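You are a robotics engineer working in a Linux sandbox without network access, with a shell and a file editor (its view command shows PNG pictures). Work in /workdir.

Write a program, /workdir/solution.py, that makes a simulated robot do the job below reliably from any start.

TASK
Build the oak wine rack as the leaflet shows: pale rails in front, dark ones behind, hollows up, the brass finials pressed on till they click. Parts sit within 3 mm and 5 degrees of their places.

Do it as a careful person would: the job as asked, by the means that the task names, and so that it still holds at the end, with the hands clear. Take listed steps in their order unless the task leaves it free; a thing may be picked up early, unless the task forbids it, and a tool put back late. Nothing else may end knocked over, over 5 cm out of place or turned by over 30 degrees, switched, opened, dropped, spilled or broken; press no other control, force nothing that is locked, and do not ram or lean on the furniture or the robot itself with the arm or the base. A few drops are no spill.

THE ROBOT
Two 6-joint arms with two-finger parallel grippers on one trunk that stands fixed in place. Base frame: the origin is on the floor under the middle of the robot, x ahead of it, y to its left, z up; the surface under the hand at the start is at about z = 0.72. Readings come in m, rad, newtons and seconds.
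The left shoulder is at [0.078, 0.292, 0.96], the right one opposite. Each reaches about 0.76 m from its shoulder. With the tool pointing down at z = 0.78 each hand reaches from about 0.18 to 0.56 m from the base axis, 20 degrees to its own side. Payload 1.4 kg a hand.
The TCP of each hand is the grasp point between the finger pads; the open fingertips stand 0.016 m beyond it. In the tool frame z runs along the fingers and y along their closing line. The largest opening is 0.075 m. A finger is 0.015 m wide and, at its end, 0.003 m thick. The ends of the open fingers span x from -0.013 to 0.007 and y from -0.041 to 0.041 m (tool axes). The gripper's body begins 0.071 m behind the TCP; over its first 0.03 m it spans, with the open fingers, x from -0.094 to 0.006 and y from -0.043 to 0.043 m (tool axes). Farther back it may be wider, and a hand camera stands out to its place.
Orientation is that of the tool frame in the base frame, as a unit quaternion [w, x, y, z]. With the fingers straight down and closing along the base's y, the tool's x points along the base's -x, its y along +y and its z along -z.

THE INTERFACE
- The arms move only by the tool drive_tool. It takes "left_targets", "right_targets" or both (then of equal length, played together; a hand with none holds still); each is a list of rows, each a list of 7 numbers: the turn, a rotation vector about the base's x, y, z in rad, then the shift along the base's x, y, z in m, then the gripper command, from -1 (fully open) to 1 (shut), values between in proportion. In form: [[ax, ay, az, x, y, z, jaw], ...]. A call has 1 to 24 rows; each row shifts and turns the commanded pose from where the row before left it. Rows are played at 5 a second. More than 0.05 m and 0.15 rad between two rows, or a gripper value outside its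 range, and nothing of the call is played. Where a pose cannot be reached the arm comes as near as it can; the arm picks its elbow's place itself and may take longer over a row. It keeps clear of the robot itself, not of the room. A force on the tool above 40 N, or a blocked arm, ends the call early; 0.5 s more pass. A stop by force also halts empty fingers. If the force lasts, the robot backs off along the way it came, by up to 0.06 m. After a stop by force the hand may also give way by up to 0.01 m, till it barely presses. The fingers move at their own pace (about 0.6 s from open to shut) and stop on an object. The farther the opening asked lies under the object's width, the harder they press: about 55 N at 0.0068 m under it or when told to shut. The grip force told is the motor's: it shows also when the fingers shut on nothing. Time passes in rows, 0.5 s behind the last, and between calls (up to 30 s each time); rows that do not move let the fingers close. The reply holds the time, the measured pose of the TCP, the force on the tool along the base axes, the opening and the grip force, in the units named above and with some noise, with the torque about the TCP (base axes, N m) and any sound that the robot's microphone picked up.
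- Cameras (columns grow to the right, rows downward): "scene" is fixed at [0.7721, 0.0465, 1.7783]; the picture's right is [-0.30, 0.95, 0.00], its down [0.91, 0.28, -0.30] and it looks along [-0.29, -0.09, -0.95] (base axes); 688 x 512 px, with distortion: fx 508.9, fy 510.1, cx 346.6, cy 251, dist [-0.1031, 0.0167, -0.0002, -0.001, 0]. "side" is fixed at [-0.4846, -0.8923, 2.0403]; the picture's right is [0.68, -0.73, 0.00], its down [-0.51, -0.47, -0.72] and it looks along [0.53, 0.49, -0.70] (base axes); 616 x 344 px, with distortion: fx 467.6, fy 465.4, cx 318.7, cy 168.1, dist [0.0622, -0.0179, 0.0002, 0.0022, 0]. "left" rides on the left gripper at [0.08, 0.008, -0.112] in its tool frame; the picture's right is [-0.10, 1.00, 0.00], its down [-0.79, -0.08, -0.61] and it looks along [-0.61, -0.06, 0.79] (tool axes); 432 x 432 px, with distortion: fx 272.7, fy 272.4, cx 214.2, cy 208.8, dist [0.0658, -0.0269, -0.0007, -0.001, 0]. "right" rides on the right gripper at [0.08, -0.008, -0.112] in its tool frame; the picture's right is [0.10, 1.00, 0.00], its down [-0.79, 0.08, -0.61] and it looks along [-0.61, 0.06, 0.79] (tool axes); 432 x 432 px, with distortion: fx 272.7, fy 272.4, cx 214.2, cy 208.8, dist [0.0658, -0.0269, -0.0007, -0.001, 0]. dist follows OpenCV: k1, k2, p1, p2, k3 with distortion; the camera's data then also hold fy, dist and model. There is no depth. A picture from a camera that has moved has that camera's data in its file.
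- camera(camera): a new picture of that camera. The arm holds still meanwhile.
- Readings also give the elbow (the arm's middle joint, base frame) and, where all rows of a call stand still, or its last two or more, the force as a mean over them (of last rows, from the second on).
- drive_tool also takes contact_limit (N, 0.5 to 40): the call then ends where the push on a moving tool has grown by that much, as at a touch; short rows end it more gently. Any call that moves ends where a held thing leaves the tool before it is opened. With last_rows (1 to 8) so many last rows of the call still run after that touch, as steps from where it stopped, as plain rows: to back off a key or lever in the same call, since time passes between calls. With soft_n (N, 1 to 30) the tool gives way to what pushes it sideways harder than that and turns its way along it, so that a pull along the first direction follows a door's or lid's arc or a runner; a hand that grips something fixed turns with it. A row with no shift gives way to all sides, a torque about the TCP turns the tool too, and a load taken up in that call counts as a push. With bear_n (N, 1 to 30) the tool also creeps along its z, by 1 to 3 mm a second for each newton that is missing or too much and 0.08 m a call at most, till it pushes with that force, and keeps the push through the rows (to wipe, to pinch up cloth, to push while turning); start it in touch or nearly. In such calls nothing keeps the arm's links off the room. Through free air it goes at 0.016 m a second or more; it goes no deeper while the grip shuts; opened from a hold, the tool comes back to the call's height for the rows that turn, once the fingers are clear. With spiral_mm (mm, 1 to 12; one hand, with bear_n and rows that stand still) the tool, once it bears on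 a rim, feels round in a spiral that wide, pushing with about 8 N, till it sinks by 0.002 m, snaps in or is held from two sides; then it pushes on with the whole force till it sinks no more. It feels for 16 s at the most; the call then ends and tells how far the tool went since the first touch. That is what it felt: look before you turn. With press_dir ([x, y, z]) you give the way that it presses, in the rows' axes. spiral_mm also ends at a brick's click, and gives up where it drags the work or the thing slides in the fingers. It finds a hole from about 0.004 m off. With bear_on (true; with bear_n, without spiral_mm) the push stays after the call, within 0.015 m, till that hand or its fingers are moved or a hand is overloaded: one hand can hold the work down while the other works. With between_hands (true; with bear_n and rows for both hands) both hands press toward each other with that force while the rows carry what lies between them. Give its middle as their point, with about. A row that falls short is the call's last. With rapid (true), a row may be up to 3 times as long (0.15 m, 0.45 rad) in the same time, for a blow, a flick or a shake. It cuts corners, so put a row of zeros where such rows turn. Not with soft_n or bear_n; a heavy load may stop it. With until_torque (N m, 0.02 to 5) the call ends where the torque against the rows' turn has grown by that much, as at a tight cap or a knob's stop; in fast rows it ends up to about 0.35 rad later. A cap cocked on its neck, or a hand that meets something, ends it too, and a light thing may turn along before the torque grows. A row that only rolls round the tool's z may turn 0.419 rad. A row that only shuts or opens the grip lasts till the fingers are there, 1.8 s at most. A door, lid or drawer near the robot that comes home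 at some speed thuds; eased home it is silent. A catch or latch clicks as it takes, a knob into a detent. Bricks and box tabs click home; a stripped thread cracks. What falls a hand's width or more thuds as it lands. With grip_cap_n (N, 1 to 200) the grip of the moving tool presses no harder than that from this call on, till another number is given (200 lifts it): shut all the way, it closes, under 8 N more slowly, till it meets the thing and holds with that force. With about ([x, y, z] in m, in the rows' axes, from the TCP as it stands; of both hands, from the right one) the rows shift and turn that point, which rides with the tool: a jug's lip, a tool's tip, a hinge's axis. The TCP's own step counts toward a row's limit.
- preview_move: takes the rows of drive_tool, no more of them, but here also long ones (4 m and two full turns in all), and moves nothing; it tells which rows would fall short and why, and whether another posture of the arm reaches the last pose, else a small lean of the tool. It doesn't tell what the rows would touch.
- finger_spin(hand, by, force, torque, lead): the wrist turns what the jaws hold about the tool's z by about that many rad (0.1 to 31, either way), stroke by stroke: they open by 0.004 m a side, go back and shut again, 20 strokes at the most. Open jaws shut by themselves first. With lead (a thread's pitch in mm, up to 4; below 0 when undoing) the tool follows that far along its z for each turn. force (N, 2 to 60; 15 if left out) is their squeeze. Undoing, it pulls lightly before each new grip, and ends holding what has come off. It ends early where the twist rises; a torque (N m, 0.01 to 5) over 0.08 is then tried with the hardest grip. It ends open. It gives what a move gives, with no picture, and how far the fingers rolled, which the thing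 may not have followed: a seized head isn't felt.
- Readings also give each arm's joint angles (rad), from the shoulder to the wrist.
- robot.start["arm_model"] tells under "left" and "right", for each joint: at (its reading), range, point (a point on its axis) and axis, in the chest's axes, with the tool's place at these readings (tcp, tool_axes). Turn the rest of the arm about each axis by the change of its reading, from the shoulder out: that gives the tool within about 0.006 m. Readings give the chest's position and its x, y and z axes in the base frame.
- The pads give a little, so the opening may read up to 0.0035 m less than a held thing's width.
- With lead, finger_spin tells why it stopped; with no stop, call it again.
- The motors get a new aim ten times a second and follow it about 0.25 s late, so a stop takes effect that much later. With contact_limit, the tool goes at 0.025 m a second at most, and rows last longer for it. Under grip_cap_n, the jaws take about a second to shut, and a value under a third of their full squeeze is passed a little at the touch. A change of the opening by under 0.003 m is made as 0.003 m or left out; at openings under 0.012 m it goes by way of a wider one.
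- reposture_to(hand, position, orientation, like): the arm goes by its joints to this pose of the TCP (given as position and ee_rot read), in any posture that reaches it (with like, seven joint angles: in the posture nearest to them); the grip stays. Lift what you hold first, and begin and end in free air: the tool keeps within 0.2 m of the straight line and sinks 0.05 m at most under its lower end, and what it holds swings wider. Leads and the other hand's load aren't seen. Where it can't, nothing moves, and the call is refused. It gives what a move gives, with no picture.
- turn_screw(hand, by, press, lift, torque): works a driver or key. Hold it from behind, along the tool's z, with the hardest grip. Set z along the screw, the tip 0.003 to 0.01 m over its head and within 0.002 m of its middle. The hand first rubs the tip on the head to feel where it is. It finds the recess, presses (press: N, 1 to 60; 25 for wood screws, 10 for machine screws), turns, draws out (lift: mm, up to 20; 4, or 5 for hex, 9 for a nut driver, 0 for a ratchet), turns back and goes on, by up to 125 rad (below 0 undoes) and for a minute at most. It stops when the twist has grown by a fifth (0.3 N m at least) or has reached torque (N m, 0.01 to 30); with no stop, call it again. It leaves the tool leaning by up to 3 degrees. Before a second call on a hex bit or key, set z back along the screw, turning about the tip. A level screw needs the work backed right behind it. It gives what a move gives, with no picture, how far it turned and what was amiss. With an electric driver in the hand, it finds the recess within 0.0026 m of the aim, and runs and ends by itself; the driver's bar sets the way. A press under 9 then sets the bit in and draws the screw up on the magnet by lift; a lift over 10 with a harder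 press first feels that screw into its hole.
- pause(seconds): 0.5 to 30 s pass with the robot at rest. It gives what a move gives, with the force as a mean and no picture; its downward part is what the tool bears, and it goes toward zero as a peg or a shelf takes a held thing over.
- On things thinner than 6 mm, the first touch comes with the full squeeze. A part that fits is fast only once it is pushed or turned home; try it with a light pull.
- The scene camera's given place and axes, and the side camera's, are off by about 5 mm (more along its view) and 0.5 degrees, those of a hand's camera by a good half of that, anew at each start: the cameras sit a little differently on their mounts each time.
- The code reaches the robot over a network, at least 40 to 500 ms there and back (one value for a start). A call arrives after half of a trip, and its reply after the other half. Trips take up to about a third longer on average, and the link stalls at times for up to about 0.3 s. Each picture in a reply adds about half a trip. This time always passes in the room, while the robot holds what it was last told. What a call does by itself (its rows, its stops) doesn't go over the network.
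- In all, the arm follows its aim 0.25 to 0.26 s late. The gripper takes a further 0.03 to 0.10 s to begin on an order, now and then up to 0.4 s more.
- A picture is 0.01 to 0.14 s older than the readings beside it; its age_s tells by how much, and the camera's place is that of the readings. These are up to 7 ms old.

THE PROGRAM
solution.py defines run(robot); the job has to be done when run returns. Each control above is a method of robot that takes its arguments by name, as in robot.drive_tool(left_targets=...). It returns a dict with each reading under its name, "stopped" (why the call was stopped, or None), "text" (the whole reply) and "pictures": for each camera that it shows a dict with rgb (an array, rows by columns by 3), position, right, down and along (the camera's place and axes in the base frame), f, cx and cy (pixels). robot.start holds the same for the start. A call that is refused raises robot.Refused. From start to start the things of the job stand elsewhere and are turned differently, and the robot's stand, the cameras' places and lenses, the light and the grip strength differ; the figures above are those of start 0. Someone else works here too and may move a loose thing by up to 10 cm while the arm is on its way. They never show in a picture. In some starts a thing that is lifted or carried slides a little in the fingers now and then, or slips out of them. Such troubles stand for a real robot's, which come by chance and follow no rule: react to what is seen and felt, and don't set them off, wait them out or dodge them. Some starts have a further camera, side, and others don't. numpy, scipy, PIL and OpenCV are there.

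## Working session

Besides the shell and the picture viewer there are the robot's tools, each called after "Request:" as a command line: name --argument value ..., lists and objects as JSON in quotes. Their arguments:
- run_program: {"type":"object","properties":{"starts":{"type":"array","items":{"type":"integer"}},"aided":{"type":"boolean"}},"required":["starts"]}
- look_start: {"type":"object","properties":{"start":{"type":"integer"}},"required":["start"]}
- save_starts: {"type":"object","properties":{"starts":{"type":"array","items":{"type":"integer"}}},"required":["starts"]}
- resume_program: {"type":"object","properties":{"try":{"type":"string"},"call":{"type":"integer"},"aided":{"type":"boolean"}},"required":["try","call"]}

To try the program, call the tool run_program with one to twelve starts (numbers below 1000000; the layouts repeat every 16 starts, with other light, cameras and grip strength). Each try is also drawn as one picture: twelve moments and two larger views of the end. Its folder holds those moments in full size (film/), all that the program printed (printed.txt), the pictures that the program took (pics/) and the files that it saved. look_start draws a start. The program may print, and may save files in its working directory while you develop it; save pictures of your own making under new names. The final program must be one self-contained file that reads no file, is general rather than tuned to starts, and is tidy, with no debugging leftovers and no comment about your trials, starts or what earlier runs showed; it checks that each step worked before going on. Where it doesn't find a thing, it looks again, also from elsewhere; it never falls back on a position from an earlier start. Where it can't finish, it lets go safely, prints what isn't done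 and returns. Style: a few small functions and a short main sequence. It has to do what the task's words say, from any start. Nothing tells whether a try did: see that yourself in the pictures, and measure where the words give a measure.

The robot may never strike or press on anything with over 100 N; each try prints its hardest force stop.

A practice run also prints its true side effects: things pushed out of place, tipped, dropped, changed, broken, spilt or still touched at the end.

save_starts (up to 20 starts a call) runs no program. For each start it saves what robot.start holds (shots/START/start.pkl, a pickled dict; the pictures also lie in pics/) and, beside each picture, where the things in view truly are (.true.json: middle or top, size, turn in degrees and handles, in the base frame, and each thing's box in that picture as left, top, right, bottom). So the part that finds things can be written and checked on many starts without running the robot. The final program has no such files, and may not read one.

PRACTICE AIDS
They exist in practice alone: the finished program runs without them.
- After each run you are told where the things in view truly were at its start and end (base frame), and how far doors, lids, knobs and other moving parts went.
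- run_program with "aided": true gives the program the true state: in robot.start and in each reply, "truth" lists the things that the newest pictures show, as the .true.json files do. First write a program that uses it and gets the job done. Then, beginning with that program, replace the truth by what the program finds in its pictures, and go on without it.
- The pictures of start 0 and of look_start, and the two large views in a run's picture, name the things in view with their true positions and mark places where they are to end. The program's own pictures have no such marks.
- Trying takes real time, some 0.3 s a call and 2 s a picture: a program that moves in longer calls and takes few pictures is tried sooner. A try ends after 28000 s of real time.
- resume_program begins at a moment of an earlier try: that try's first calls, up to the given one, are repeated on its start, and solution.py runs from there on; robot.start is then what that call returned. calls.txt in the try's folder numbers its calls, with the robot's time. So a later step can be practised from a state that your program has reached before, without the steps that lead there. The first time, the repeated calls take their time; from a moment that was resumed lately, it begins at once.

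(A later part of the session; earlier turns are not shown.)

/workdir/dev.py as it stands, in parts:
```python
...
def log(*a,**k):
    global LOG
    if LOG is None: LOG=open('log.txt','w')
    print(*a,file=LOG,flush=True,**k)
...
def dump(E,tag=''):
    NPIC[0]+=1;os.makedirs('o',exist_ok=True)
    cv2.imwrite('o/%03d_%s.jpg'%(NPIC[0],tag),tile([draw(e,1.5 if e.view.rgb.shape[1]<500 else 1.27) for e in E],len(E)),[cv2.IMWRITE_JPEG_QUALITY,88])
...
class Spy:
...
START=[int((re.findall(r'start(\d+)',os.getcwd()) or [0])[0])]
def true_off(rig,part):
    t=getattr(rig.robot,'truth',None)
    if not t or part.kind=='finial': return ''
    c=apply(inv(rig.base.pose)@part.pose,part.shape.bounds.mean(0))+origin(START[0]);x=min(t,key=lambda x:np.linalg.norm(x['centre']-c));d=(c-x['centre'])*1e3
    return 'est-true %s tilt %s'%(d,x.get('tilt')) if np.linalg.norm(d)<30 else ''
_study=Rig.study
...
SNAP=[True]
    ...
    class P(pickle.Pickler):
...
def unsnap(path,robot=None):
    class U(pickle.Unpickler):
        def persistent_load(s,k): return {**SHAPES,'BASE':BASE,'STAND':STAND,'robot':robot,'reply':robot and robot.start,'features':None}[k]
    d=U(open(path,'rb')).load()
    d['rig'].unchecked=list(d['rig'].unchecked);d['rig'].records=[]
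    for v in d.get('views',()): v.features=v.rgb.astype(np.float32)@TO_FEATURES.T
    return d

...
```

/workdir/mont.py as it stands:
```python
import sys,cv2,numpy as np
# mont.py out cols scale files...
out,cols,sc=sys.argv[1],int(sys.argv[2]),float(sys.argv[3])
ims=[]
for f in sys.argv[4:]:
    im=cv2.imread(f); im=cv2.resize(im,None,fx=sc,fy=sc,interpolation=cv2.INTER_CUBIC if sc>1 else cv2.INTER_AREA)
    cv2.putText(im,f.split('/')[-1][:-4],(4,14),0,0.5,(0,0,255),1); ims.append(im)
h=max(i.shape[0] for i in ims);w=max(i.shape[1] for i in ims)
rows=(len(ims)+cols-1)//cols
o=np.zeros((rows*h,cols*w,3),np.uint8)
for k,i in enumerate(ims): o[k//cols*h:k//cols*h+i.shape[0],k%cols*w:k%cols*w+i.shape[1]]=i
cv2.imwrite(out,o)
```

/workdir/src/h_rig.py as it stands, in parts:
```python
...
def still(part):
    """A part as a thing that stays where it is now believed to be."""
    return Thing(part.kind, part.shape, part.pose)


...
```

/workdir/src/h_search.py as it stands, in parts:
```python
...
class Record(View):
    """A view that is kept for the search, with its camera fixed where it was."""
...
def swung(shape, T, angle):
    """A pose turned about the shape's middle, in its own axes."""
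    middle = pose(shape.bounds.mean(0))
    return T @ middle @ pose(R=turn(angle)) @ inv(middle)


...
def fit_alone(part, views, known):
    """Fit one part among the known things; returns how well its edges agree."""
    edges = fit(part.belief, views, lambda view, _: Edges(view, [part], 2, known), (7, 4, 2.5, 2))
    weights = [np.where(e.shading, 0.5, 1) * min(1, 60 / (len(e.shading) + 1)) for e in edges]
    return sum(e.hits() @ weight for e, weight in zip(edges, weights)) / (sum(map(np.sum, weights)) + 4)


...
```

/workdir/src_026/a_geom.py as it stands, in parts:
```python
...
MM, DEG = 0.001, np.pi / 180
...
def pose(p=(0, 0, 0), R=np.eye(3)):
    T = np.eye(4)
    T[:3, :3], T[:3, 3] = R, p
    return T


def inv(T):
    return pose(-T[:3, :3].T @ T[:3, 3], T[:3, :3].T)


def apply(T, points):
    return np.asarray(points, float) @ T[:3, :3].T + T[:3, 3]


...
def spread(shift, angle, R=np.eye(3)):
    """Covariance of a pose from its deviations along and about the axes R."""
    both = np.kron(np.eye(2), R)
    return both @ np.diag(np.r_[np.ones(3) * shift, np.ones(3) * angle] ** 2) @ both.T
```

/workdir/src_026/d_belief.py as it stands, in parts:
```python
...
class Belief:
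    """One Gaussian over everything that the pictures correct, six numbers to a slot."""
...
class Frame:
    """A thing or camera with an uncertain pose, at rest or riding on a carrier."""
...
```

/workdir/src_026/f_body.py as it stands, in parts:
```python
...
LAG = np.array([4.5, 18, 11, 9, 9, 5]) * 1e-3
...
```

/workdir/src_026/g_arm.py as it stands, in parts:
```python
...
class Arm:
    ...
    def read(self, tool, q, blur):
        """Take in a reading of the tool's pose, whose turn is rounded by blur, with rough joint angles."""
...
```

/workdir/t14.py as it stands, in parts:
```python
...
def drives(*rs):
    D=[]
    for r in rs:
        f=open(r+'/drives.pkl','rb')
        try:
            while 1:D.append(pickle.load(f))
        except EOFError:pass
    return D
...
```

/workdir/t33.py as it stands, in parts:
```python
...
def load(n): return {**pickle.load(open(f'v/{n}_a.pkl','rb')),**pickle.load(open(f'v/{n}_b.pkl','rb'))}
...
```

```bash
cd /workdir; sed -n 92,116p runs/027_start303/log.txt | cut -c1-230; echo; sed -n 138,175p runs/027_start303/log.txt | grep -v "step want" | cut -c1-230; python3 t57.py runs/027_start305 157 636 639 2>&1 | tail -20; cat t57.py
```

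```text
 look#22 ['left'] [0.78] l d[-0.27 -0.25 -0.93  1.16 -0.97  0.68] | pale rail 0.43 d[-3.6  10.41 -0.   -0.44  0.08  1.2 ] 
- RECOVER the pale rail has been moved call 71
  travel left left [ 3.49  9.35 -3.    4.09 -3.48  4.05] cpu 1.3 clock 173.3
 look#23 ['scene'] [0.89]
  ODD pale neck rail [  9. 191.  12.] {'yaw': 0.0, 'tilt': 0}
  lost []
== seat 1 pale rail [2, 3] call 75 clock 173.3 17:42:09
 look#24 ['scene'] [0.89]
- pick [-24 190  12] tilt0 yaw-180 l p[0 0 9] z[-0.6  0.  -0.8] y[-0. -1. -0.] c0.41 s0
  travel left left [ 1.55 -6.77 -3.52 -1.64 -3.25 -5.04] cpu 0.1 clock 180.8
 look#25 ['left'] [0.78] l d[ 0.27 -0.11 -0.04  0.49  2.45 -1.56] | pale rail 0.72 d[-0.01  0.28 -0.   -1.18 -0.09  0.54] 
  slide [ 18.16  -2.91 -18.05] left [  3.07   1.4    2.99  -8.08 -11.5    1.33] F [-1.6, 0.0, 1.4] w 44.0
 look#26 ['left'] [0.69] l d[-0.12  0.24  0.23 -1.07  0.84 -1.15] | pale rail 0.52 d[-0.06  0.01 -0.03  0.23 -0.3   1.58] 
  slide [ 13.84   1.3  -11.52] left [ 0.71 -0.19  1.2  -0.93 -4.65 -2.64] F [-1.7, 0.8, 0.4] w 44.0
  settle [ 0.71 -0.19  1.2  -0.06 -0.28 -0.16] -> [ 0.71 -0.19  1.2  -0.06 -0.28 -0.16]
  slide [ 0.  0. 40.] left [ 1.82 -0.65  1.84  2.58 -0.98  5.11] F [-0.4, 0.2, -1.9] w 23.5
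 look#27 ['left'] [0.78] l d[-0.07 -0.11  0.41  0.21  0.77 -1.37] | pale rail 0.55 d[ 0.1   0.07  0.41  9.78 -2.02  3.55] 
- place l p[-2  0  9] z[-0.6  0.  -0.8] y[-0. -1. -0.] c0.48 s0 call 85
  travel left left [-3.26 -0.13 -1.93 -3.05  0.02  1.78] cpu 1.3 clock 202.7
  travel right left [ 3.28  7.83  2.07 -3.96 -6.09  8.19] cpu 0.0 clock 207.0
 look#28 ['left', 'right', 'scene'] [0.8, 0.81, 0.91] l d[ 0.07  0.2  -1.17  1.06  0.69 -0.83] r d[-0.49  0.23  0.33 -2.21  1.07  0.39] | pale rail 0.54 d[ 0.02  0.16 -1.34  4.27 -4.26 -2.39] 
  slide [ -2.51  -4.02 -12.2 ] left [ 0.34 -1.78  1.18 -7.15 -1.24 -0.69] F [0.0, 1.1, 0.4] w 23.5
 look#29 ['left', 'right'] [0.82, 0.82] l d[ 0.02  0.11 -0.23  0.43  0.47  0.15] r d[-0.08  0.08  0.13 -0.36  0.41 -0.19] | pale rail 0.51 d[ 0.04  0.17 -0.22  0.34 -2.53  0.1 ] 
   step want [  0.     4.49   0.   -15.85  -7.42  -2.86] got [ -0.38   2.48   5.68 -20.44  -8.76   0.09] lead [ -4.83  17.4    1.59 -11.92 -10.51  -7.45] F [0.3, 0.5, -0.2]
  settle [ 0.85 -2.05  0.1   1.55 -2.51 -0.37 -0.3   0.03] -> [ 0.75 -0.24 -0.1   0.2  -0.21  0.27  0.24  0.21]

- RECOVER the pale rail has not gone over its pegs call 117
  slide [ 0.  0. 52.] left [ 0.58 -0.2   0.83 -4.25  1.68 -1.77] F [-0.9, 0.2, -2.1] w 23.5
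  travel left left [-2.31  9.88  5.09 -4.17  1.33 -0.29] cpu 2.6 clock 267.5
  travel right left [-4.38 -6.99 -5.16  5.87  6.92 -8.94] cpu 0.8 clock 272.0
 look#34 ['scene'] [0.87]
  ODD pale neck rail [-153.  424.  276.] {'yaw': -48.0, 'tilt': 7}
  lost []
== seat 1 pale rail [2, 3] call 124 clock 272.0 17:45:08
- place l p[25  0  9] z[-0.5  0.  -0.9] y[ 0. -1. -0.] c0.76 s10 call 124
  travel left left [ 0.19 -0.5  -5.84  5.61  0.09 -0.1 ] cpu 2.5 clock 284.7
  travel right left [-0.27  7.92 -2.91 -5.18 -1.11  0.43] cpu 1.0 clock 290.9
 look#35 ['left', 'right', 'scene'] [0.88, 0.86, 0.9] l d[ 0.37  0.88 -0.31  3.84 -1.87  0.29] r d[ 0.01  0.94 -0.05  0.11  0.4   1.22] | pale rail 0.77 d[ 0.34  0.17 -0.42  5.78  3.55  0.54] est-true [0.28 3.97 0.91] tilt 2
  slide [ -2.16  -2.92 -13.1 ] left [ 0.95 -2.27  1.79 -8.03 -4.87 -3.01] F [0.2, -0.7, 0.4] w 23.5
 look#36 ['left', 'right'] [0.85, 0.86] l d[-0.08  0.09 -0.15  0.13  1.15  0.96] r d[ 0.02  0.14  0.04 -0.24  0.36  0.  ] | pale rail 0.76 d[-0.1  -0.72 -0.22 -0.53  4.91  1.12] est-true [-0.14  3.64  0.47] tilt 2
  settle [ 1.01 -1.58  0.4   2.17 -2.01 -0.1  -0.32 -0.41] -> [-0.18 -0.27  0.15  0.32 -0.46  0.1  -0.03 -0.05]
 look#37 ['left', 'right'] [0.84, 0.87] l d[-0.46 -0.46  0.05 -2.18  1.92 -1.73] r d[ 0.03  0.08  0.04 -0.1   0.18  0.01] | pale rail 0.77 d[-0.53 -1.55  0.04 -0.61  3.65 -1.87] est-true [0.1  2.19 0.3 ] tilt 2
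  settle [ 0.54  0.83  0.2   0.67  0.68  0.19 -0.   -0.24] -> [ 0.66  0.19  0.99  0.   -0.29  0.27 -0.46  0.07]
 look#38 ['left', 'right'] [0.85, 0.9] l d[ 0.2   0.61 -0.27  1.83 -0.07  0.73] r d[ 0.02 -0.05  0.03  0.09  0.14  0.01] | pale rail 0.97 d[ 0.22 -1.05 -0.43  5.21  2.5   0.33] est-true [0.12 0.53 0.25] tilt 1
  settle [ 0.42  0.97  1.31  0.01  0.32  0.24 -0.69 -0.05] -> [-0.11 -0.23 -0.3  -0.46 -0.43 -0.25  0.03 -0.31]
 look#39 ['left', 'right'] [0.87, 0.9] l d[ 0.11 -0.32  0.7  -2.54  0.12 -0.53] r d[ 0.03 -0.01  0.04  0.03  0.11 -0.02] | pale rail 0.98 d[ 0.07 -0.64  0.7  -4.02  3.15 -0.02] est-true [-0.07 -0.14  0.62] tilt 2
  slide [ -0.29  -0.56 -25.06] left [ -0.69  -0.64   1.39   6.   -10.13   1.91] F [0.7, -0.4, -0.1] w 23.5
 look#40 ['left', 'right'] [0.84, 0.85] l d[-0.47 -0.02 -0.68  1.39  1.75 -0.05] r d[ 0.02 -0.    0.03  0.02  0.1   0.04] | pale rail 0.76 d[-0.53 -0.05 -0.71 -2.74  2.92  0.59] est-true [-0.01  0.53  0.08] tilt 2
  slide [ 0.8  21.84 39.34] left [0.41 2.74 0.52 0.61 3.98 4.95] F [0.6, -1.0, -1.6] w 44.6
 look#41 ['left', 'right'] [0.87, 0.9] l d[ 0.39  0.08  0.91 -1.6  -0.56  0.15] r d[ 0.01  0.   -0.01 -0.01  0.25 -0.  ] | pale rail 0.95 d[-0.15  0.12 -0.   -0.5  -1.28  2.53] est-true [-0.15  0.12 -0.  ] tilt 0
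  heights [ 0.05 -0.06] astray 0.4
== seat 2 post [0] call 154 clock 315.6 17:46:26
 look#42 ['scene'] [0.89]
  travel right left [ -0.49 -13.73   4.23  -2.47   3.57  -4.37] cpu 0.0 clock 332.0
- pick [ 80 352  34] tilt0 yaw-0 l p[ 0  0 22] z[ 0.5  0.  -0.9] y[0. 1. 0.] c0.05 s0
  travel left left [-0.08 -8.53  3.37 -3.59  1.47 -6.47] cpu 0.2 clock 340.4
638 left follow/travel/travel tip [-163.8  104.3   43.3] -> [  1.7 111.8 254.3] z [ 0.71  0.   -0.7 ] y [0.01 1.   0.01] q [-0.54  0.49 -0.32  0.73  0.38 -0.35] maxlead [-0.11  0.07 -0.94  0.56  1.11 -1.38]
import dev
from dev import *
r=sys.argv[1];f=open(r+'/drives.pkl','rb');D=[]
while True:
    try: D.append(pickle.load(f))
    except EOFError: break
s=unsnap(r+'/s/%03d.pkl'%int(sys.argv[2]));rig=s['rig']
for d in D:
    if int(sys.argv[3])<=d['n']<=int(sys.argv[4]):
        arm=rig.arms[d['side']=='right'];T0,T1=arm.links(d['q0'])[6,0],arm.links(d['q'])[6,0]
        tip=lambda T:apply(inv(rig.base.pose),apply(T,fingertip(T)))*1e3
        print(d['n'],d['side'],d['who'][:22],'tip',tip(T0).round(1),'->',tip(T1).round(1),'z',T1[:3,2],'y',T1[:3,1],'q',d['q'],'maxlead',(d['aims']-d['aim0'])[np.abs(d['aims']-d['aim0']).sum(1).argmax()])
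```

```bash
cd /workdir; grep -n -B8 -A8 "RECOVER the dark rail is not" runs/027_start301/log.txt | grep -v "step want" | cut -c1-230
```

```text
47- look#11 ['right'] [0.93] r d[ 0.51  0.27 -0.82 -0.22  0.15 -1.09]
48-  found | post | 0.84 [  80 -352   34] tilt0 yaw0 | 0.80 [  17 -351   34] tilt0 yaw0
49-  travel right left [-1.58  8.97 -2.28  1.8  -0.78 -9.5 ] cpu 0.0 clock 89.1
50-- pick [ -20 -180   12] tilt0 yaw0 l p[90  0  9] z[-0.8  0.  -0.6] y[-0. -1. -0.] c0.34 s0
51-  travel left left [ 0.93 -6.94  0.01 -3.25  4.21 -0.38] cpu 0.2 clock 96.2
52- look#12 ['left'] [0.78] l d[-0.85 -0.82 -0.39  2.29  4.8  -4.88] | dark rail 0.72 d[ 0.03 -0.06  0.07 -0.29  1.53  0.61] est-true [ 0.14  0.08 -0.01] tilt 0
53-  slide [ 21.3   -1.78 -12.58] left [ 1.16 -0.91  0.34 -6.32  0.03 -0.01] F [-1.3, 2.7, 1.1] w 44.0
54- look#13 ['left'] [0.72] l d[-0.31 -0.32 -0.33 -1.62  3.36 -0.51] | dark rail 0.32 d[-0.03  0.01  0.02  0.05  0.85 -0.31] est-true [0.11 0.09 0.01] tilt 0
55:- RECOVER the dark rail is not seen where it should be call 30
56-  slide [-31.67  -0.2   24.44] left [ -2.25  -0.77   3.61  -5.13 -10.16   0.73] F [0.3, -2.5, -0.2] w 44.0
57-  LOSE dark rail [ -20 -180   12] tilt0 yaw0
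58-  travel left left [-4.54  6.62 -6.87 -1.39  0.75 -7.8 ] cpu 0.4 clock 114.6
59- look#14 ['scene'] [0.91]
60-  found | dark rail | 0.79? [ -20 -180   12] tilt0 yaw0
61-- survey None [-0.02 -0.18  0.01]
62-  travel right left [-1.5  -8.19 -8.94  0.05 -0.15  3.8 ] cpu 0.0 clock 119.1
63- look#15 ['right'] [0.88] r d[-0.03 -0.54  0.59 -2.    2.82 -2.4 ]
--
303-== seat 6 dark rail [0, 1] call 298 clock 601.9 17:55:35
304- look#82 ['scene'] [0.88]
305-  travel right left [-1.81 15.46 -6.57  0.88 -2.08 -7.88] cpu 0.1 clock 615.1
306-- pick [ -20 -179   12] tilt0 yaw0 l p[90  0  9] z[-0.8  0.  -0.6] y[-0. -1. -0.] c0.32 s0
307-  travel left left [ 4.36  0.84 -9.1  -0.94  1.03 -1.63] cpu 0.1 clock 622.1
308- look#83 ['left'] [0.79] l d[ 0.65 -0.13  0.2   0.19 -1.16 -0.11] | dark rail 0.63 d[ 0.08  0.23 -0.   -0.07 -0.01  0.18] est-true [ 0.   -0.25  0.08] tilt 0
309-  slide [ 24.84  -1.79 -13.28] left [ 1.93  1.69 -1.49  5.13  8.06  1.8 ] F [-1.1, 2.1, 0.7] w 44.0
310- look#84 ['left'] [0.77] l d[ 0.26 -0.06 -0.1  -0.73  1.67  0.07] | dark rail 0.29 d[ 0.08  0.03  0.   -0.    0.03 -0.37] est-true [ 0.09 -0.21  0.08] tilt 0
311:- RECOVER the dark rail is not seen where it should be call 305
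312-  slide [-31.91   0.1   24.12] left [ -0.14  -3.22   3.02  -7.79 -10.1    0.37] F [0.3, -2.1, -0.6] w 44.0
313-  LOSE dark rail [ -20 -179   12] tilt0 yaw0
314-  travel left left [-0.49  7.65 -3.99 -1.88 -1.82  3.19] cpu 2.3 clock 643.7
315- look#85 ['scene'] [0.85]
316-  found | dark rail | 0.86? [ -20 -179   12] tilt0 yaw0
317-- survey None [-0.02 -0.18  0.01]
318-  travel right left [ 0.56 -2.13 -5.73  0.45 -1.46  3.6 ] cpu 0.0 clock 648.1
319- look#86 ['right'] [0.84] r d[ 0.3  -0.18  0.59  1.62 -0.63 -1.5 ]
```

```bash
cd /workdir; python3 mont.py /tmp/m.png 2 1 runs/027_start301/o/012_* runs/027_start301/o/013_* runs/027_start303/o/022_* runs/027_start303/o/026_*; cat lib.py; cat t50.py t52.py
```

```text
import glob,pickle,time,sys
for _f in sorted(glob.glob('/workdir/src/*.py')): exec(compile(open(_f).read(),_f,'exec'))
np.set_printoptions(precision=2,suppress=True,linewidth=200)
def draw(E,sc=2):
    v=E.view;im=v.rgb[...,::-1].copy();m=(v.free==0);b=m^(cv2.erode(m.astype(np.uint8),np.ones((3,3)))>0);im[b]=(0,255,0)
    im=cv2.resize(im,None,fx=sc,fy=sc,interpolation=cv2.INTER_CUBIC);px=v.project(E.points());r=E.misfit()
    for p,w,e in zip(px,E.weight,r): cv2.circle(im,tuple((((p+0.5)*sc-0.5)*16).astype(int).tolist()),12,(255,0,255) if w==0 else (255,255,0) if abs(e)<1.2 else (0,0,255),-1,cv2.LINE_AA,4)
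    return im
def tile(ims,cols):
    h=max(i.shape[0] for i in ims);w=max(i.shape[1] for i in ims);o=np.zeros(((len(ims)+cols-1)//cols*h,cols*w,3),np.uint8)
    for k,i in enumerate(ims): o[k//cols*h:k//cols*h+i.shape[0],k%cols*w:k%cols*w+i.shape[1]]=i
    return o
def nominal(O):
    L=[]
    for s,k in[(1,'pale rail'),(-1,'dark rail')]:
        L+=[(k,pose(O+np.array([-20,s*y,12])*MM)) for y in(180,236,292)]
        L+=[('post',pose(O+np.array([x,s*352,34])*MM)) for x in(80,18,-44,-106)]
        L+=[('tie',pose(O+np.array([-163,s*110,13])*MM,turn(Z*np.pi/2)))]
        L+=[('finial',pose(O+np.array([-183,s*y,15])*MM)) for y in(245,300)]
    return L
def origin(s):
    import json
    t=json.load(open(f'/workdir/shots/{s%16}/pics/000_scene.true.json'))['things']
    p=[x['centre'] for x in t if x['name']=='pale neck rail']
    return np.array([p[0][0]+0.02,min(q[1] for q in p)-0.18,0.738])
"""collect finial looks from dev runs: frozen views + believed pose -> fin.pkl"""
import dev,glob
from dev import *
dev.log=lambda *a,**k:None
dev.dump=lambda *a:None
SNAP[0]=False
out=[]
for r in sys.argv[2:]:
    L=open(r+'/log.txt').read().split('\n');ctx='';k=0
    for l in L:
        if l.startswith('- '): ctx=l;k=0
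        m=re.match(r' look#(\d+).*\| finial',l)
        if not m: continue
        k+=1
        if ctx.startswith('- press') or (ctx.startswith('- place') and k>2): continue
        s=unsnap(f'{r}/s/{int(m[1]):03d}.pkl');rig=s['rig'];part=s['watched'][0]
        E=dev._study(rig,s['views'],s['watched'])
        vs=[dict(rgb=v.rgb,pose=v.pose,focal=v.focal,centre=v.centre,dist=v.dist,free=np.packbits(v.free),name=next((a.side for a in rig.arms if a.camera is v.camera),'scene')) for v in s['views']]
        out.append(dict(run=r,n=int(m[1]),ctx=ctx[:60],k=k,T=part.pose,held=bool(part.carrier),views=vs,support=support(E,part),known=[(p.kind,p.pose) for p in [rig.base]+rig.parts if p is not part]))
    print(r,len(out),flush=True)
pickle.dump(out,open(sys.argv[1],'wb'))
from t51 import *
R={}
for d in D:
    if d['held'] or not d['ctx'].startswith('- pick'): continue
    views=[V(v) for v in d['views']];known=[Thing(k,{**SHAPES,'base':BASE}[k],T) for k,T in d['known']]
    o=[]
    for doubt in (spread(1.5*MM,0.1),spread([2*MM,2*MM,0.5*MM],[0.01,0.01,0.2])):
        a,p=trial(d['T'],views,known,doubt);b,q=trial(d['T']@FLIP,views,known,doubt);o+=[a-b]
    R.setdefault((abs(d['T'][2,2])<0.7,d['run'][5:],d['ctx'][7:40]),[]).append(o)
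for k,v in sorted(R.items()): print(*k,np.array(v).T.round(2).tolist())
```

View /tmp/m.png

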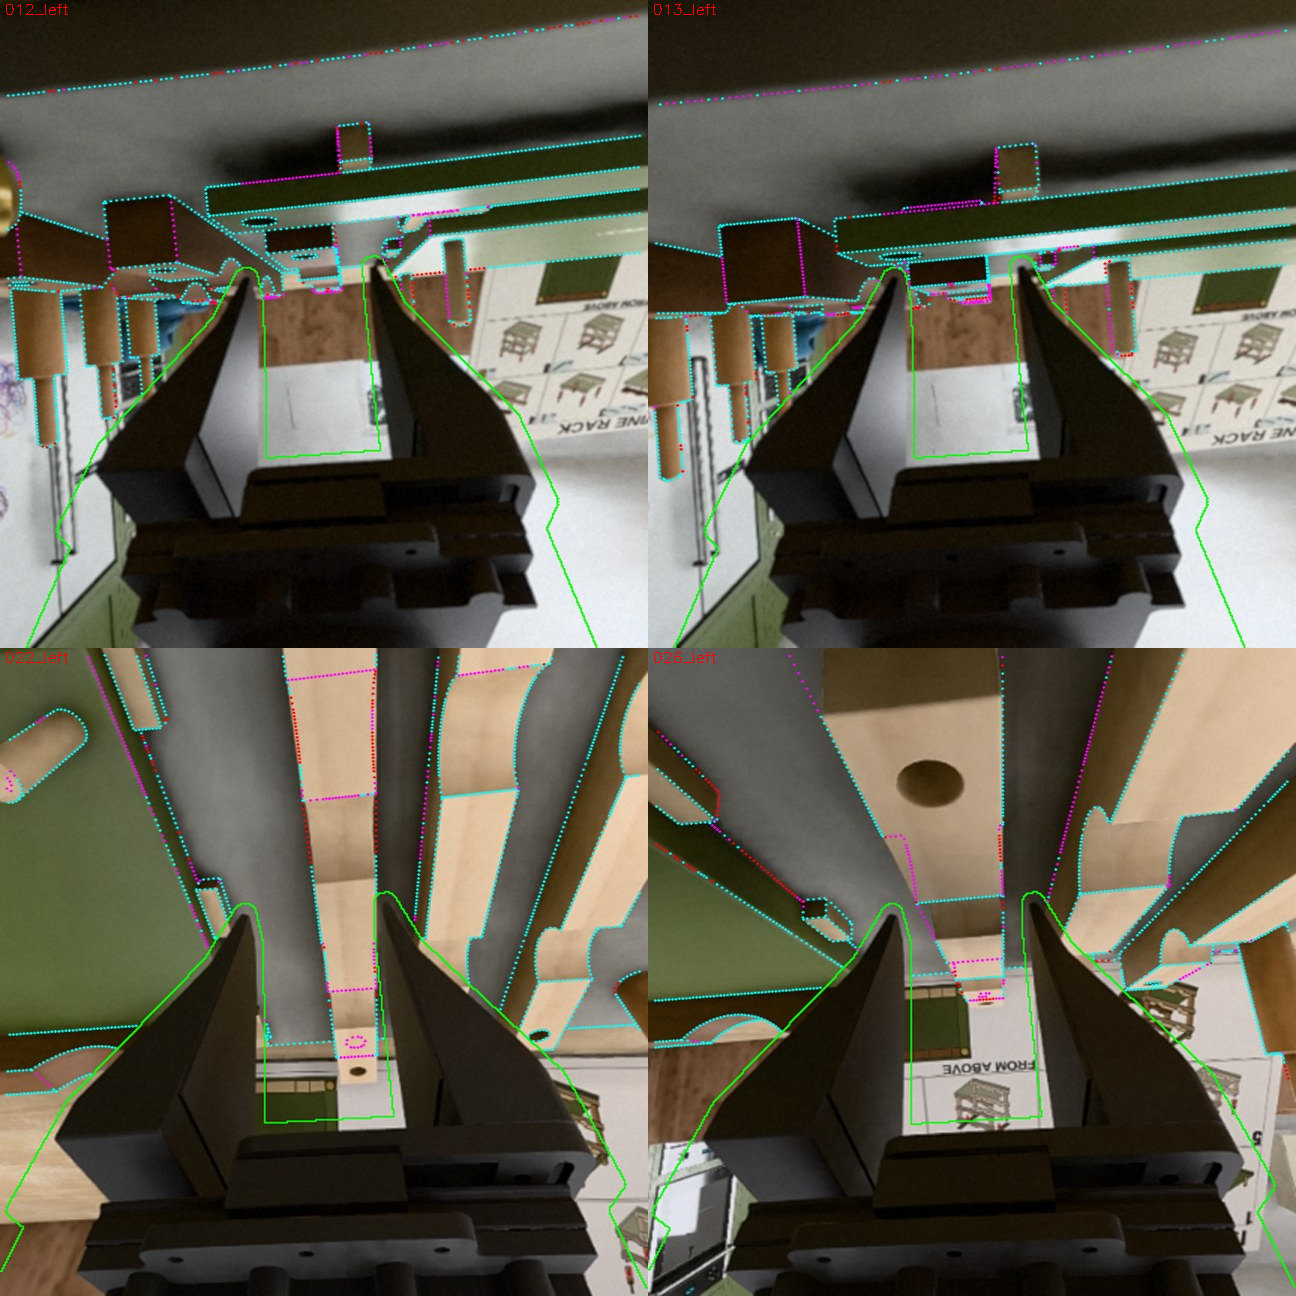

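```bash
cd /workdir; cat exp_direct.py; cat exp_press.py | head -50
```

```text
import sys;sys.path.insert(0,'/workdir')
from dev import *
def direct(rig,seat):
    G=grips_of(seat.kind);best=[];goal=seated_pose(rig,seat);used=[s.part for s in rig.seats];O=rig.base.pose[:3,3]
    for arm in rig.arms:
        P=holds(arm,seat.kind,G,goal,seat.depth+0.02,rig.obstacles(),(0,.01,.02,.03) if 'rail' in seat.kind else (0,));idx=[i for i in P if G[i].pickable]
        for part in [p for p in rig.parts if p.kind==seat.kind and p not in used]:
            if idx:
                for j,h in holds(arm,seat.kind,[G[i] for i in idx],part.pose,0.04,rig.obstacles(but=[part])).items():
                    best.append((h.cost+P[idx[j]].cost+h.grip.cost+(0.5 if (part.pose[1,3]-O[1])*(goal[1,3]-O[1])<-1e-3 else 0),part,h,P[idx[j]]))
    return min(best,key=lambda b:b[0])
def run(robot):
    rig,O=setup(Spy(robot));rig.seats=rack_seats()
    def park(a): rig.travel(a,a.joints_for(tool_at([0.3,0.4*a.sign,1.02],20,-50*a.sign)),0.075)
    for a in rig.arms: rig.anchor(a);park(a);rig.look([a.side])
    for seat in rig.seats[:16]:
        snap(rig,'seat%d.pkl'%rig.seats.index(seat));log('call',rig.robot.n)
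        c,part,h,p=direct(rig,seat);log('==',seat.kind,seat.pegs,desc(h),desc(p))
        park(rig.other(h.arm))
        pick(rig,part,h);place(rig,seat,p)
import sys;sys.path.insert(0,'/workdir')
from dev import *
import dev
def run(robot):
    spy=Spy(robot);d=unsnap('/workdir/runs/014_start14/call590.pkl',spy);rig=d['rig'];spy.n=590;dev.START[0]=14
    try:
        for i in (18,16):
            seat=rig.seats[i];fill(rig,seat);part=seat.part
            top=apply(part.pose,Z*0.0133);arm,tool=pressing_hold(rig,top)
            log('- press',arm.side,tool[:3,2],arm.joints_for(tool),'call',spy.n);snap(rig,'call%d.pkl'%spy.n)
            park(rig,rig.other(arm));rig.travel(arm,arm.joints_for(raised(tool,0.025)),0.0)
            cams=[arm.side]+watch(rig,rig.other(arm),top+np.outer([0,-0.02],Z),arm.body(arm.joints_for(tool)),[arm.camera.pose])
            part.loosen(spread([0,0,3*MM],0));rig.look(cams,[part]);log('   height',gap(part.pose,seated_pose(rig,seat))[:3]*1e3)
            tool=pose(apply(part.pose,Z*0.0133)-top)@tool
            rig.slide(arm,raised(tool,0.003));rig.settle_at(arm,raised(tool,0.003));rig.slide(arm,raised(tool,-0.002),0.02,free=False)
            log('- touching call',spy.n);snap(rig,'call%d.pkl'%spy.n)
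            for F in (4,8,12,16,20,24,28,32,36):
                arm.push=-Z*F
                try: rig.drive(arm,[arm.aim],rest=3)
                except Trouble as t: log('trouble',t);break
                r=rig.reply;log('  push',F,'tip',(apply(arm.pose,fingertip(tool))-apply(seated_pose(rig,seat),Z*0.0133))*1e3,'F',r[arm.side+'_contact_force'],'cmd-q',(arm.command-arm.q)*1e3,'tcp err %.3f'%np.linalg.norm(gap(link_poses(arm.command)[6,0],link_poses(arm.q)[6,0])[:3]),[k for k in r if not re.match('left|right|chest|truth|pict|text|clock|stopped',k)])
                if 'click' in r['text']: break
            arm.push=0*Z;rig.drive(arm,[arm.aim])
            rig.slide(arm,raised(arm.pose,0.025));part.loosen(spread([0,0,3*MM],0));rig.look(cams,[part]);log('   height',gap(part.pose,seated_pose(rig,seat))[:3]*1e3)
    except (Exception,SystemExit):
        import traceback;log(traceback.format_exc())
    log('END call',rig.robot.n);snap(rig,'call%d.pkl'%rig.robot.n)
```

```bash
cd /workdir; cat src/f_body.py | head -60; cat > /tmp/t.py <<'E'
import sys;sys.path.insert(0,'/workdir')
from dev import *
f=open('/workdir/runs/027_start305/drives.pkl','rb')
while True:
    try: d=pickle.load(f)
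    except EOFError: break
    if 636<=d['n']<=645: print(d['n'],d['who'],'q',d['q'],'lead',(d['aim']-d['q'])*1e3,d['F'],d['T'])
print(2.5*LAG+0.02)
E
python3 /tmp/t.py; grep -h -A12 "^- press finial" runs/027_start30{3,5,6,7}/log.txt | grep -E "HEARD|pressed|STOP" | cut -c1-160 | head -50
```

```text
# ---------------------------------------------------------------- the robot's body

AXES = np.array([Z, Y, Y, Y, Z, X])
LINKS = np.array([[20, 0, 0], [0, 0, 264], [245, 0, 60], [74, 0, 0], [0, 0, 0], [166.3, 0, -44]]) * MM
TOOL = np.array([-Z, Y, X]).T
LIMITS = np.array([[-2.5, -1.53, -1.33, -1.535, -1.535, -2.059], [2.5, 2.05, 1.48, 1.535, 1.535, 2.059]])
PLAY = np.array([3.5, 1, 1, 1, 2.5, 1.5]) * 1e-3
BALLS = np.array([(1, 0, 0, z, 38) for z in (0, 55, 110, 165, 215)] + [(2, 0, 0, 0, 52), (2, 35, 0, 45, 45)]
                 + [(2, x, 0, 60, 36) for x in (85, 125, 165, 205)]
                 + [(3, 0, 0, 0, 44), (3, 40, 0, 30, 35), (3, 74, 0, 62, 40), (4, 0, 0, 0, 40), (4, 40, 0, 0, 36)]
                 + [(6, 84, 0, -116, 22), (6, 56, 0, -108, 12), (6, 38, 0, -106, 12), (6, 20, 0, -106, 12)])
KNUCKLE = [(6.5, 0, -12), (-28, 0, -12), (6.5, 7.5, -12), (-28, 7.5, -12)]
FINGER = [[(6.5, 0, 16), (-7, 0, 16), (6.5, 3, 16), (-7, 3, 16), *KNUCKLE],
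          [*KNUCKLE, (6.5, 25, -56), (-70, 25, -56), (6.5, 0, -75), (-72, 0, -75), (6.5, 25, -75), (-72, 25, -75)]]


def link_poses(q):
    """The poses of the six links and the tool at rows of joint angles, seen from the arm's foot."""
    q = np.atleast_2d(q)
    poses, R, p = np.tile(np.eye(4), (7, len(q), 1, 1)), np.eye(3), np.zeros(3)
    for i, axis in enumerate(AXES):
        R = R @ Rotation.from_rotvec(q[:, i, None] * axis).as_matrix()
        poses[i, :, :3, :3], poses[i, :, :3, 3] = R, p
        p = p + R @ LINKS[i]
    poses[6, :, :3, :3], poses[6, :, :3, 3] = R @ TOOL, p
    return poses


def jacobian(links, point):
    """Shift of a point that rides with the tool, and its turn, per radian of each joint."""
    axes = np.einsum("nij,nj->ni", links[:6, :3, :3], AXES)
    return np.c_[np.cross(axes, point - links[:6, :3, 3]), axes].T


def solve_joints(tools):
    """Rows of joint angles for tool poses seen from the arm's foot; NaN out of reach."""
    R = tools[..., :3, :3] @ TOOL.T
    x, y, z = np.moveaxis(tools[..., :3, 3] - R @ LINKS[5], -1, 0)
    swing = np.arctan2(y, x)
    c, s = np.cos(swing)[..., None], np.sin(swing)[..., None]
    ahead, side = c * R[..., 0, :] + s * R[..., 1, :], c * R[..., 1, :] - s * R[..., 0, :]
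    pitch, yaw = np.arctan2(-R[..., 2, 0], ahead[..., 0]), np.arcsin(np.clip(side[..., 0], -1, 1))
    x, z = np.hypot(x, y) - LINKS[0, 0] - LINKS[3, 0] * np.cos(pitch), z + LINKS[3, 0] * np.sin(pitch)
    upper, fore = LINKS[1, 2], np.linalg.norm(LINKS[2])
    with np.errstate(invalid="ignore"):
        bend = np.arccos((x * x + z * z - upper ** 2 - fore ** 2) / (2 * upper * fore))
    shoulder = np.arctan2(x, z) - np.arctan2(fore * np.sin(bend), upper + fore * np.cos(bend))
    elbow = bend - np.arctan2(LINKS[2, 0], LINKS[2, 2])
    roll = np.arctan2(-side[..., 2], side[..., 1])
    return np.stack([swing, shoulder, elbow, pitch - shoulder - elbow, yaw, roll], -1)


def gravity(q):
    """Roughly the torque of the arm's weight on each joint, in shares of its largest."""
    upper, fore, pitch = (q[..., 1:k].sum(-1) for k in (2, 3, 4))
    wrist = np.cos(pitch) * (0.5 + 0.5 * np.cos(q[..., 4]))
    elbow = 0.7 * np.cos(fore - 0.24) + 0.3 * wrist
    yaw = -np.sin(pitch) * np.sin(q[..., 4])
    return np.stack([0 * upper, 0.55 * np.sin(upper) + 0.45 * elbow, elbow, wrist, yaw, 0 * upper], -1)

638 follow/travel/travel q [-0.54  0.49 -0.32  0.73  0.38 -0.35] lead [  7.55  36.57 -48.33   3.51  12.29  -3.39] [-2.9, 1.2, 0.0] [0.02, 0.03, -0.02]
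642 follow/travel/travel q [ 0.44 -0.07  0.15  1.41 -0.34  1.3 ] lead [ 10.62 -15.27  -5.67   9.02  10.48  11.59] [0.8, -0.5, -1.3] [0.01, -0.03, 0.0]
645 follow/travel/travel q [-0.54  0.53 -0.38  0.75  0.38 -0.35] lead [ -7.3    1.92   6.28 -12.36  14.43  -9.28] [-1.7, 2.5, -0.8] [0.02, 0.02, -0.05]
[0.03 0.07 0.05 0.04 0.04 0.03]
   HEARD drive_tool snap call 781 F [-0.4, 0.0, -0.2] [1.4, -1.0, 0.5]
  pressed True
   HEARD drive_tool snap call 881 F [1.2, -0.9, 1.5] [0.6, 0.6, 0.5]
  pressed True
   HEARD drive_tool snap call 944 F [0.8, 0.0, -0.3] [0.2, 1.1, 1.5]
  pressed True
   HEARD drive_tool snap call 799 F [0.8, -0.4, 0.1] [-1.3, -0.8, -2.1]
  pressed True
   HEARD drive_tool snap call 849 F [0.4, -0.2, 1.6] [1.6, -0.3, 0.6]
  pressed True
   HEARD drive_tool snap call 887 F [0.6, 0.5, 0.7] [-2.0, 0.2, 0.3]
  pressed True
   HEARD drive_tool snap call 783 F [2.3, 0.8, 1.2] [2.2, -0.8, 1.0]
   HEARD drive_tool snap call 827 F [0.8, 0.6, 1.2] [0.7, 1.0, 1.5]
  pressed True
   HEARD drive_tool snap call 944 F [0.7, 0.3, 0.8] [-1.2, -0.2, -0.4]
  pressed True
   HEARD drive_tool snap call 721 F [0.4, 0.6, 0.3] [-0.7, -0.4, -0.2]
   HEARD drive_tool snap call 763 F [0.8, 0.5, 1.8] [-0.7, -0.7, 0.6]
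  pressed True
   HEARD drive_tool snap call 806 F [1.0, 0.2, 0.1] [1.0, 1.0, 1.7]
  pressed True
   HEARD drive_tool snap call 864 F [1.3, 0.1, 1.1] [0.4, 0.9, 4.6]
  pressed True
```

```bash
cd /workdir; cat > t58.py <<'E'
"""look-alike margins of rails/ties on recorded looks"""
import dev,glob
from dev import *
dev.log=lambda *a,**k:None
dev.dump=lambda *a:None
SNAP[0]=False
out=[]
for r in sys.argv[2:]:
    L=open(r+'/log.txt').read().split('\n');ctx='';k=0
    for l in L:
        if l.startswith('- '): ctx=l;k=0
        m=re.match(r' look#(\d+).*\| (dark rail|pale rail|tie) ([\d.]+)',l)
        if not m: continue
        k+=1
        if float(m[3])>0.8: continue
        if not((ctx.startswith('- pick') or ctx.startswith('- hand_over')) and k<3 or ctx.startswith('- place') and k==1): continue
        s=unsnap(f'{r}/s/{int(m[1]):03d}.pkl');rig=s['rig'];part=s['watched'][0]
        E=dev._study(rig,s['views'],s['watched']);t0=time.process_time()
        recs=[Record(v,rig.base) for v in s['views']];others=[still(o) for o in [rig.base]+rig.parts if o is not part]
        T=part.pose;doubt=spread([4*MM,1*MM,1*MM],[0.03,0.01,0.01],T[:3,:3])
        def tr(T):
            f=Frame(Belief(1),T,doubt,None,part.kind,part.shape);return fit_alone(f,recs,others),f.pose
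        own=tr(T)[0]
        slid=[tr(T@pose(X*d)) for d in np.arange(-0.1,0.101,0.01) if abs(d)>0.005]
        slid=max(((a,apply(inv(T),P[:3,3])[0]*1e3) for a,P in slid if abs(apply(inv(T),P[:3,3])[0])>0.005),default=(0,0))
        rolled=max((tr(swung(part.shape,T,X*j*np.pi/2))[0],j) for j in(1,2,3))
        o=(r[5:],int(m[1]),ctx[2:7],k,m[2],float(m[3]),own,slid[0]-own,slid[1],rolled[0]-own,rolled[1],true_off(type('R',(),dict(robot=type('Q',(),dict(truth=s['truth'])),base=rig.base)),part) if (START.__setitem__(0,int(r.split('start')[1])) or 1) else '',time.process_time()-t0)
        out.append(o);print('%s #%d %s%d %s sup %.2f own %.2f slid %+.2f (%d) rolled %+.2f (%d) %s cpu %.1f'%o,flush=True)
pickle.dump(out,open(sys.argv[1],'wb'))
E
export OMP_NUM_THREADS=1 OPENBLAS_NUM_THREADS=1; (timeout 560 python3 t58.py /tmp/la1.pkl runs/027_start30{2,1,6} runs/025_start4 > /tmp/la1.txt 2>&1 &) ; timeout 560 python3 t58.py /tmp/la2.pkl runs/027_start30{3,5,7} runs/025_start47 > /tmp/la2.txt 2>&1; sleep 5; wc -l /tmp/la?.txt; cat /tmp/la?.txt | awk '{for(i=1;i<=NF;i++){if($i=="slid")s=$(i+1);if($i=="rolled")r=$(i+1)}; if(s+0>-0.03||r+0>-0.03)print}' | cut -c1-170
```

```text
  19 /tmp/la1.txt
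  25 /tmp/la2.txt
  44 total
027_start302 #77 pick 1 dark rail sup 0.63 own 0.60 slid -0.16 (-82) rolled +0.17 (1) est-true [ 0.17  0.18 -0.81] tilt 70 cpu 0.9
027_start302 #78 pick 2 dark rail sup 0.62 own 0.60 slid -0.20 (-98) rolled +0.17 (1) est-true [ 0.22  0.29 -0.78] tilt 70 cpu 0.9
027_start302 #80 hand_1 dark rail sup 0.21 own 0.49 slid -0.10 (-8) rolled +0.22 (3) est-true [-0.62 -0.03 -0.91] tilt 45 cpu 1.2
027_start302 #82 hand_1 dark rail sup 0.17 own 0.47 slid -0.13 (10) rolled +0.25 (3) est-true [-1.16 -0.87 -0.78] tilt 49 cpu 1.2
027_start302 #84 hand_1 dark rail sup 0.64 own 0.62 slid -0.12 (-84) rolled +0.29 (3) est-true [ 0.9  -1.03  0.67] tilt 148 cpu 1.3
027_start302 #85 hand_2 dark rail sup 0.57 own 0.64 slid -0.16 (-81) rolled +0.25 (3) est-true [ 0.51 -1.    0.64] tilt 148 cpu 1.5
027_start302 #87 place1 dark rail sup 0.62 own 0.59 slid -0.08 (7) rolled +0.28 (3) est-true [-1.24 -0.61  1.38] tilt 91 cpu 2.1
027_start302 #101 place1 dark rail sup 0.66 own 0.66 slid -0.13 (21) rolled +0.25 (3) est-true [-0.55 -1.09  1.66] tilt 91 cpu 2.0
027_start302 #110 place1 dark rail sup 0.67 own 0.64 slid -0.15 (19) rolled +0.21 (3) est-true [-0.53 -1.24  1.1 ] tilt 90 cpu 1.8
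027_start301 #12 pick 1 dark rail sup 0.72 own 0.71 slid -0.05 (-5) rolled +0.04 (1) est-true [ 0.14  0.08 -0.01] tilt 0 cpu 0.8
027_start301 #13 pick 2 dark rail sup 0.32 own 0.30 slid +0.42 (48) rolled +0.14 (3) est-true [0.11 0.09 0.01] tilt 0 cpu 0.8
027_start301 #17 pick 1 dark rail sup 0.76 own 0.76 slid -0.26 (24) rolled +0.08 (2) est-true [0.14 0.05 0.13] tilt 0 cpu 0.7
027_start301 #18 pick 2 dark rail sup 0.77 own 0.57 slid +0.04 (48) rolled +0.19 (2) est-true [ 0.42 -0.04  0.11] tilt 0 cpu 0.8
027_start301 #83 pick 1 dark rail sup 0.63 own 0.68 slid +0.01 (6) rolled +0.01 (1) est-true [ 0.   -0.25  0.08] tilt 0 cpu 0.7
027_start301 #84 pick 2 dark rail sup 0.29 own 0.27 slid +0.47 (48) rolled +0.21 (2) est-true [ 0.09 -0.21  0.08] tilt 0 cpu 0.7
027_start301 #88 pick 1 dark rail sup 0.75 own 0.72 slid -0.00 (5) rolled +0.11 (2) est-true [ 0.14 -0.24  0.19] tilt 0 cpu 0.8
027_start301 #89 pick 2 dark rail sup 0.58 own 0.67 slid -0.02 (68) rolled +0.05 (2) est-true [ 0.02 -0.32  0.15] tilt 0 cpu 0.8
027_start301 #92 hand_2 dark rail sup 0.80 own 0.72 slid -0.09 (-73) rolled +0.01 (3) est-true [ 0.24 -0.64 -1.  ] tilt 23 cpu 1.9
027_start303 #22 pick 1 pale rail sup 0.43 own 0.47 slid +0.40 (-32) rolled +0.18 (2)  cpu 1.0
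027_start303 #25 pick 1 pale rail sup 0.72 own 0.65 slid +0.25 (-32) rolled +0.17 (2)  cpu 1.1
027_start303 #26 pick 2 pale rail sup 0.52 own 0.50 slid +0.40 (-32) rolled +0.22 (2)  cpu 0.9
027_start303 #28 place1 pale rail sup 0.54 own 0.54 slid +0.34 (-32) rolled +0.10 (2)  cpu 2.2
027_start303 #162 pick 1 tie sup 0.76 own 0.71 slid -0.09 (49) rolled -0.00 (2) est-true [-0.24  0.18 -0.  ] tilt 0 cpu 0.8
027_start303 #163 pick 2 tie sup 0.66 own 0.62 slid -0.02 (59) rolled -0.00 (2) est-true [-0.38  0.39  0.01] tilt 0 cpu 0.8
027_start305 #155 pick 1 tie sup 0.80 own 0.76 slid -0.15 (39) rolled -0.01 (2) est-true [-0.34  0.2  -0.07] tilt 0 cpu 0.7
027_start305 #156 pick 2 tie sup 0.75 own 0.56 slid +0.01 (-6) rolled +0.01 (2) est-true [-0.38  0.4  -0.05] tilt 0 cpu 0.7
027_start307 #12 pick 1 dark rail sup 0.74 own 0.73 slid +0.02 (7) rolled +0.06 (2) est-true [ 0.08 -0.18  0.  ] tilt 0 cpu 0.8
027_start307 #13 pick 2 dark rail sup 0.60 own 0.62 slid -0.03 (74) rolled +0.11 (2) est-true [ 0.14 -0.22 -0.02] tilt 0 cpu 0.8
027_start307 #70 pick 1 dark rail sup 0.77 own 0.76 slid -0.01 (8) rolled +0.04 (2) est-true [ 0.01 -0.23  0.23] tilt 0 cpu 0.6
027_start307 #71 pick 2 dark rail sup 0.69 own 0.63 slid +0.01 (-18) rolled +0.09 (2) est-true [ 0.13 -0.32  0.22] tilt 0 cpu 0.6
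027_start307 #127 pick 1 dark rail sup 0.78 own 0.73 slid +0.05 (5) rolled +0.08 (2) est-true [ 0.5  -0.06  0.07] tilt 0 cpu 0.5
027_start307 #128 pick 2 dark rail sup 0.67 own 0.64 slid -0.02 (-21) rolled +0.11 (2) est-true [ 0.54 -0.16  0.07] tilt 0 cpu 0.5
027_start307 #141 pick 2 pale rail sup 0.76 own 0.77 slid -0.02 (11) rolled -0.02 (2) est-true [-0.14  0.08  0.39] tilt 0 cpu 0.5
027_start307 #150 pick 2 tie sup 0.73 own 0.74 slid -0.22 (11) rolled -0.01 (2) est-true [-0.18  0.02  0.04] tilt 0 cpu 0.7
025_start47 #70 hand_1 dark rail sup 0.66 own 0.55 slid +0.00 (93) rolled -0.03 (2) est-true [ 0.92 -1.69  5.62] tilt 17 cpu 1.2
025_start47 #231 pick 2 tie sup 0.73 own 0.78 slid -0.17 (12) rolled +0.00 (2) est-true [-0.2   0.19 -0.09] tilt 0 cpu 0.7
```

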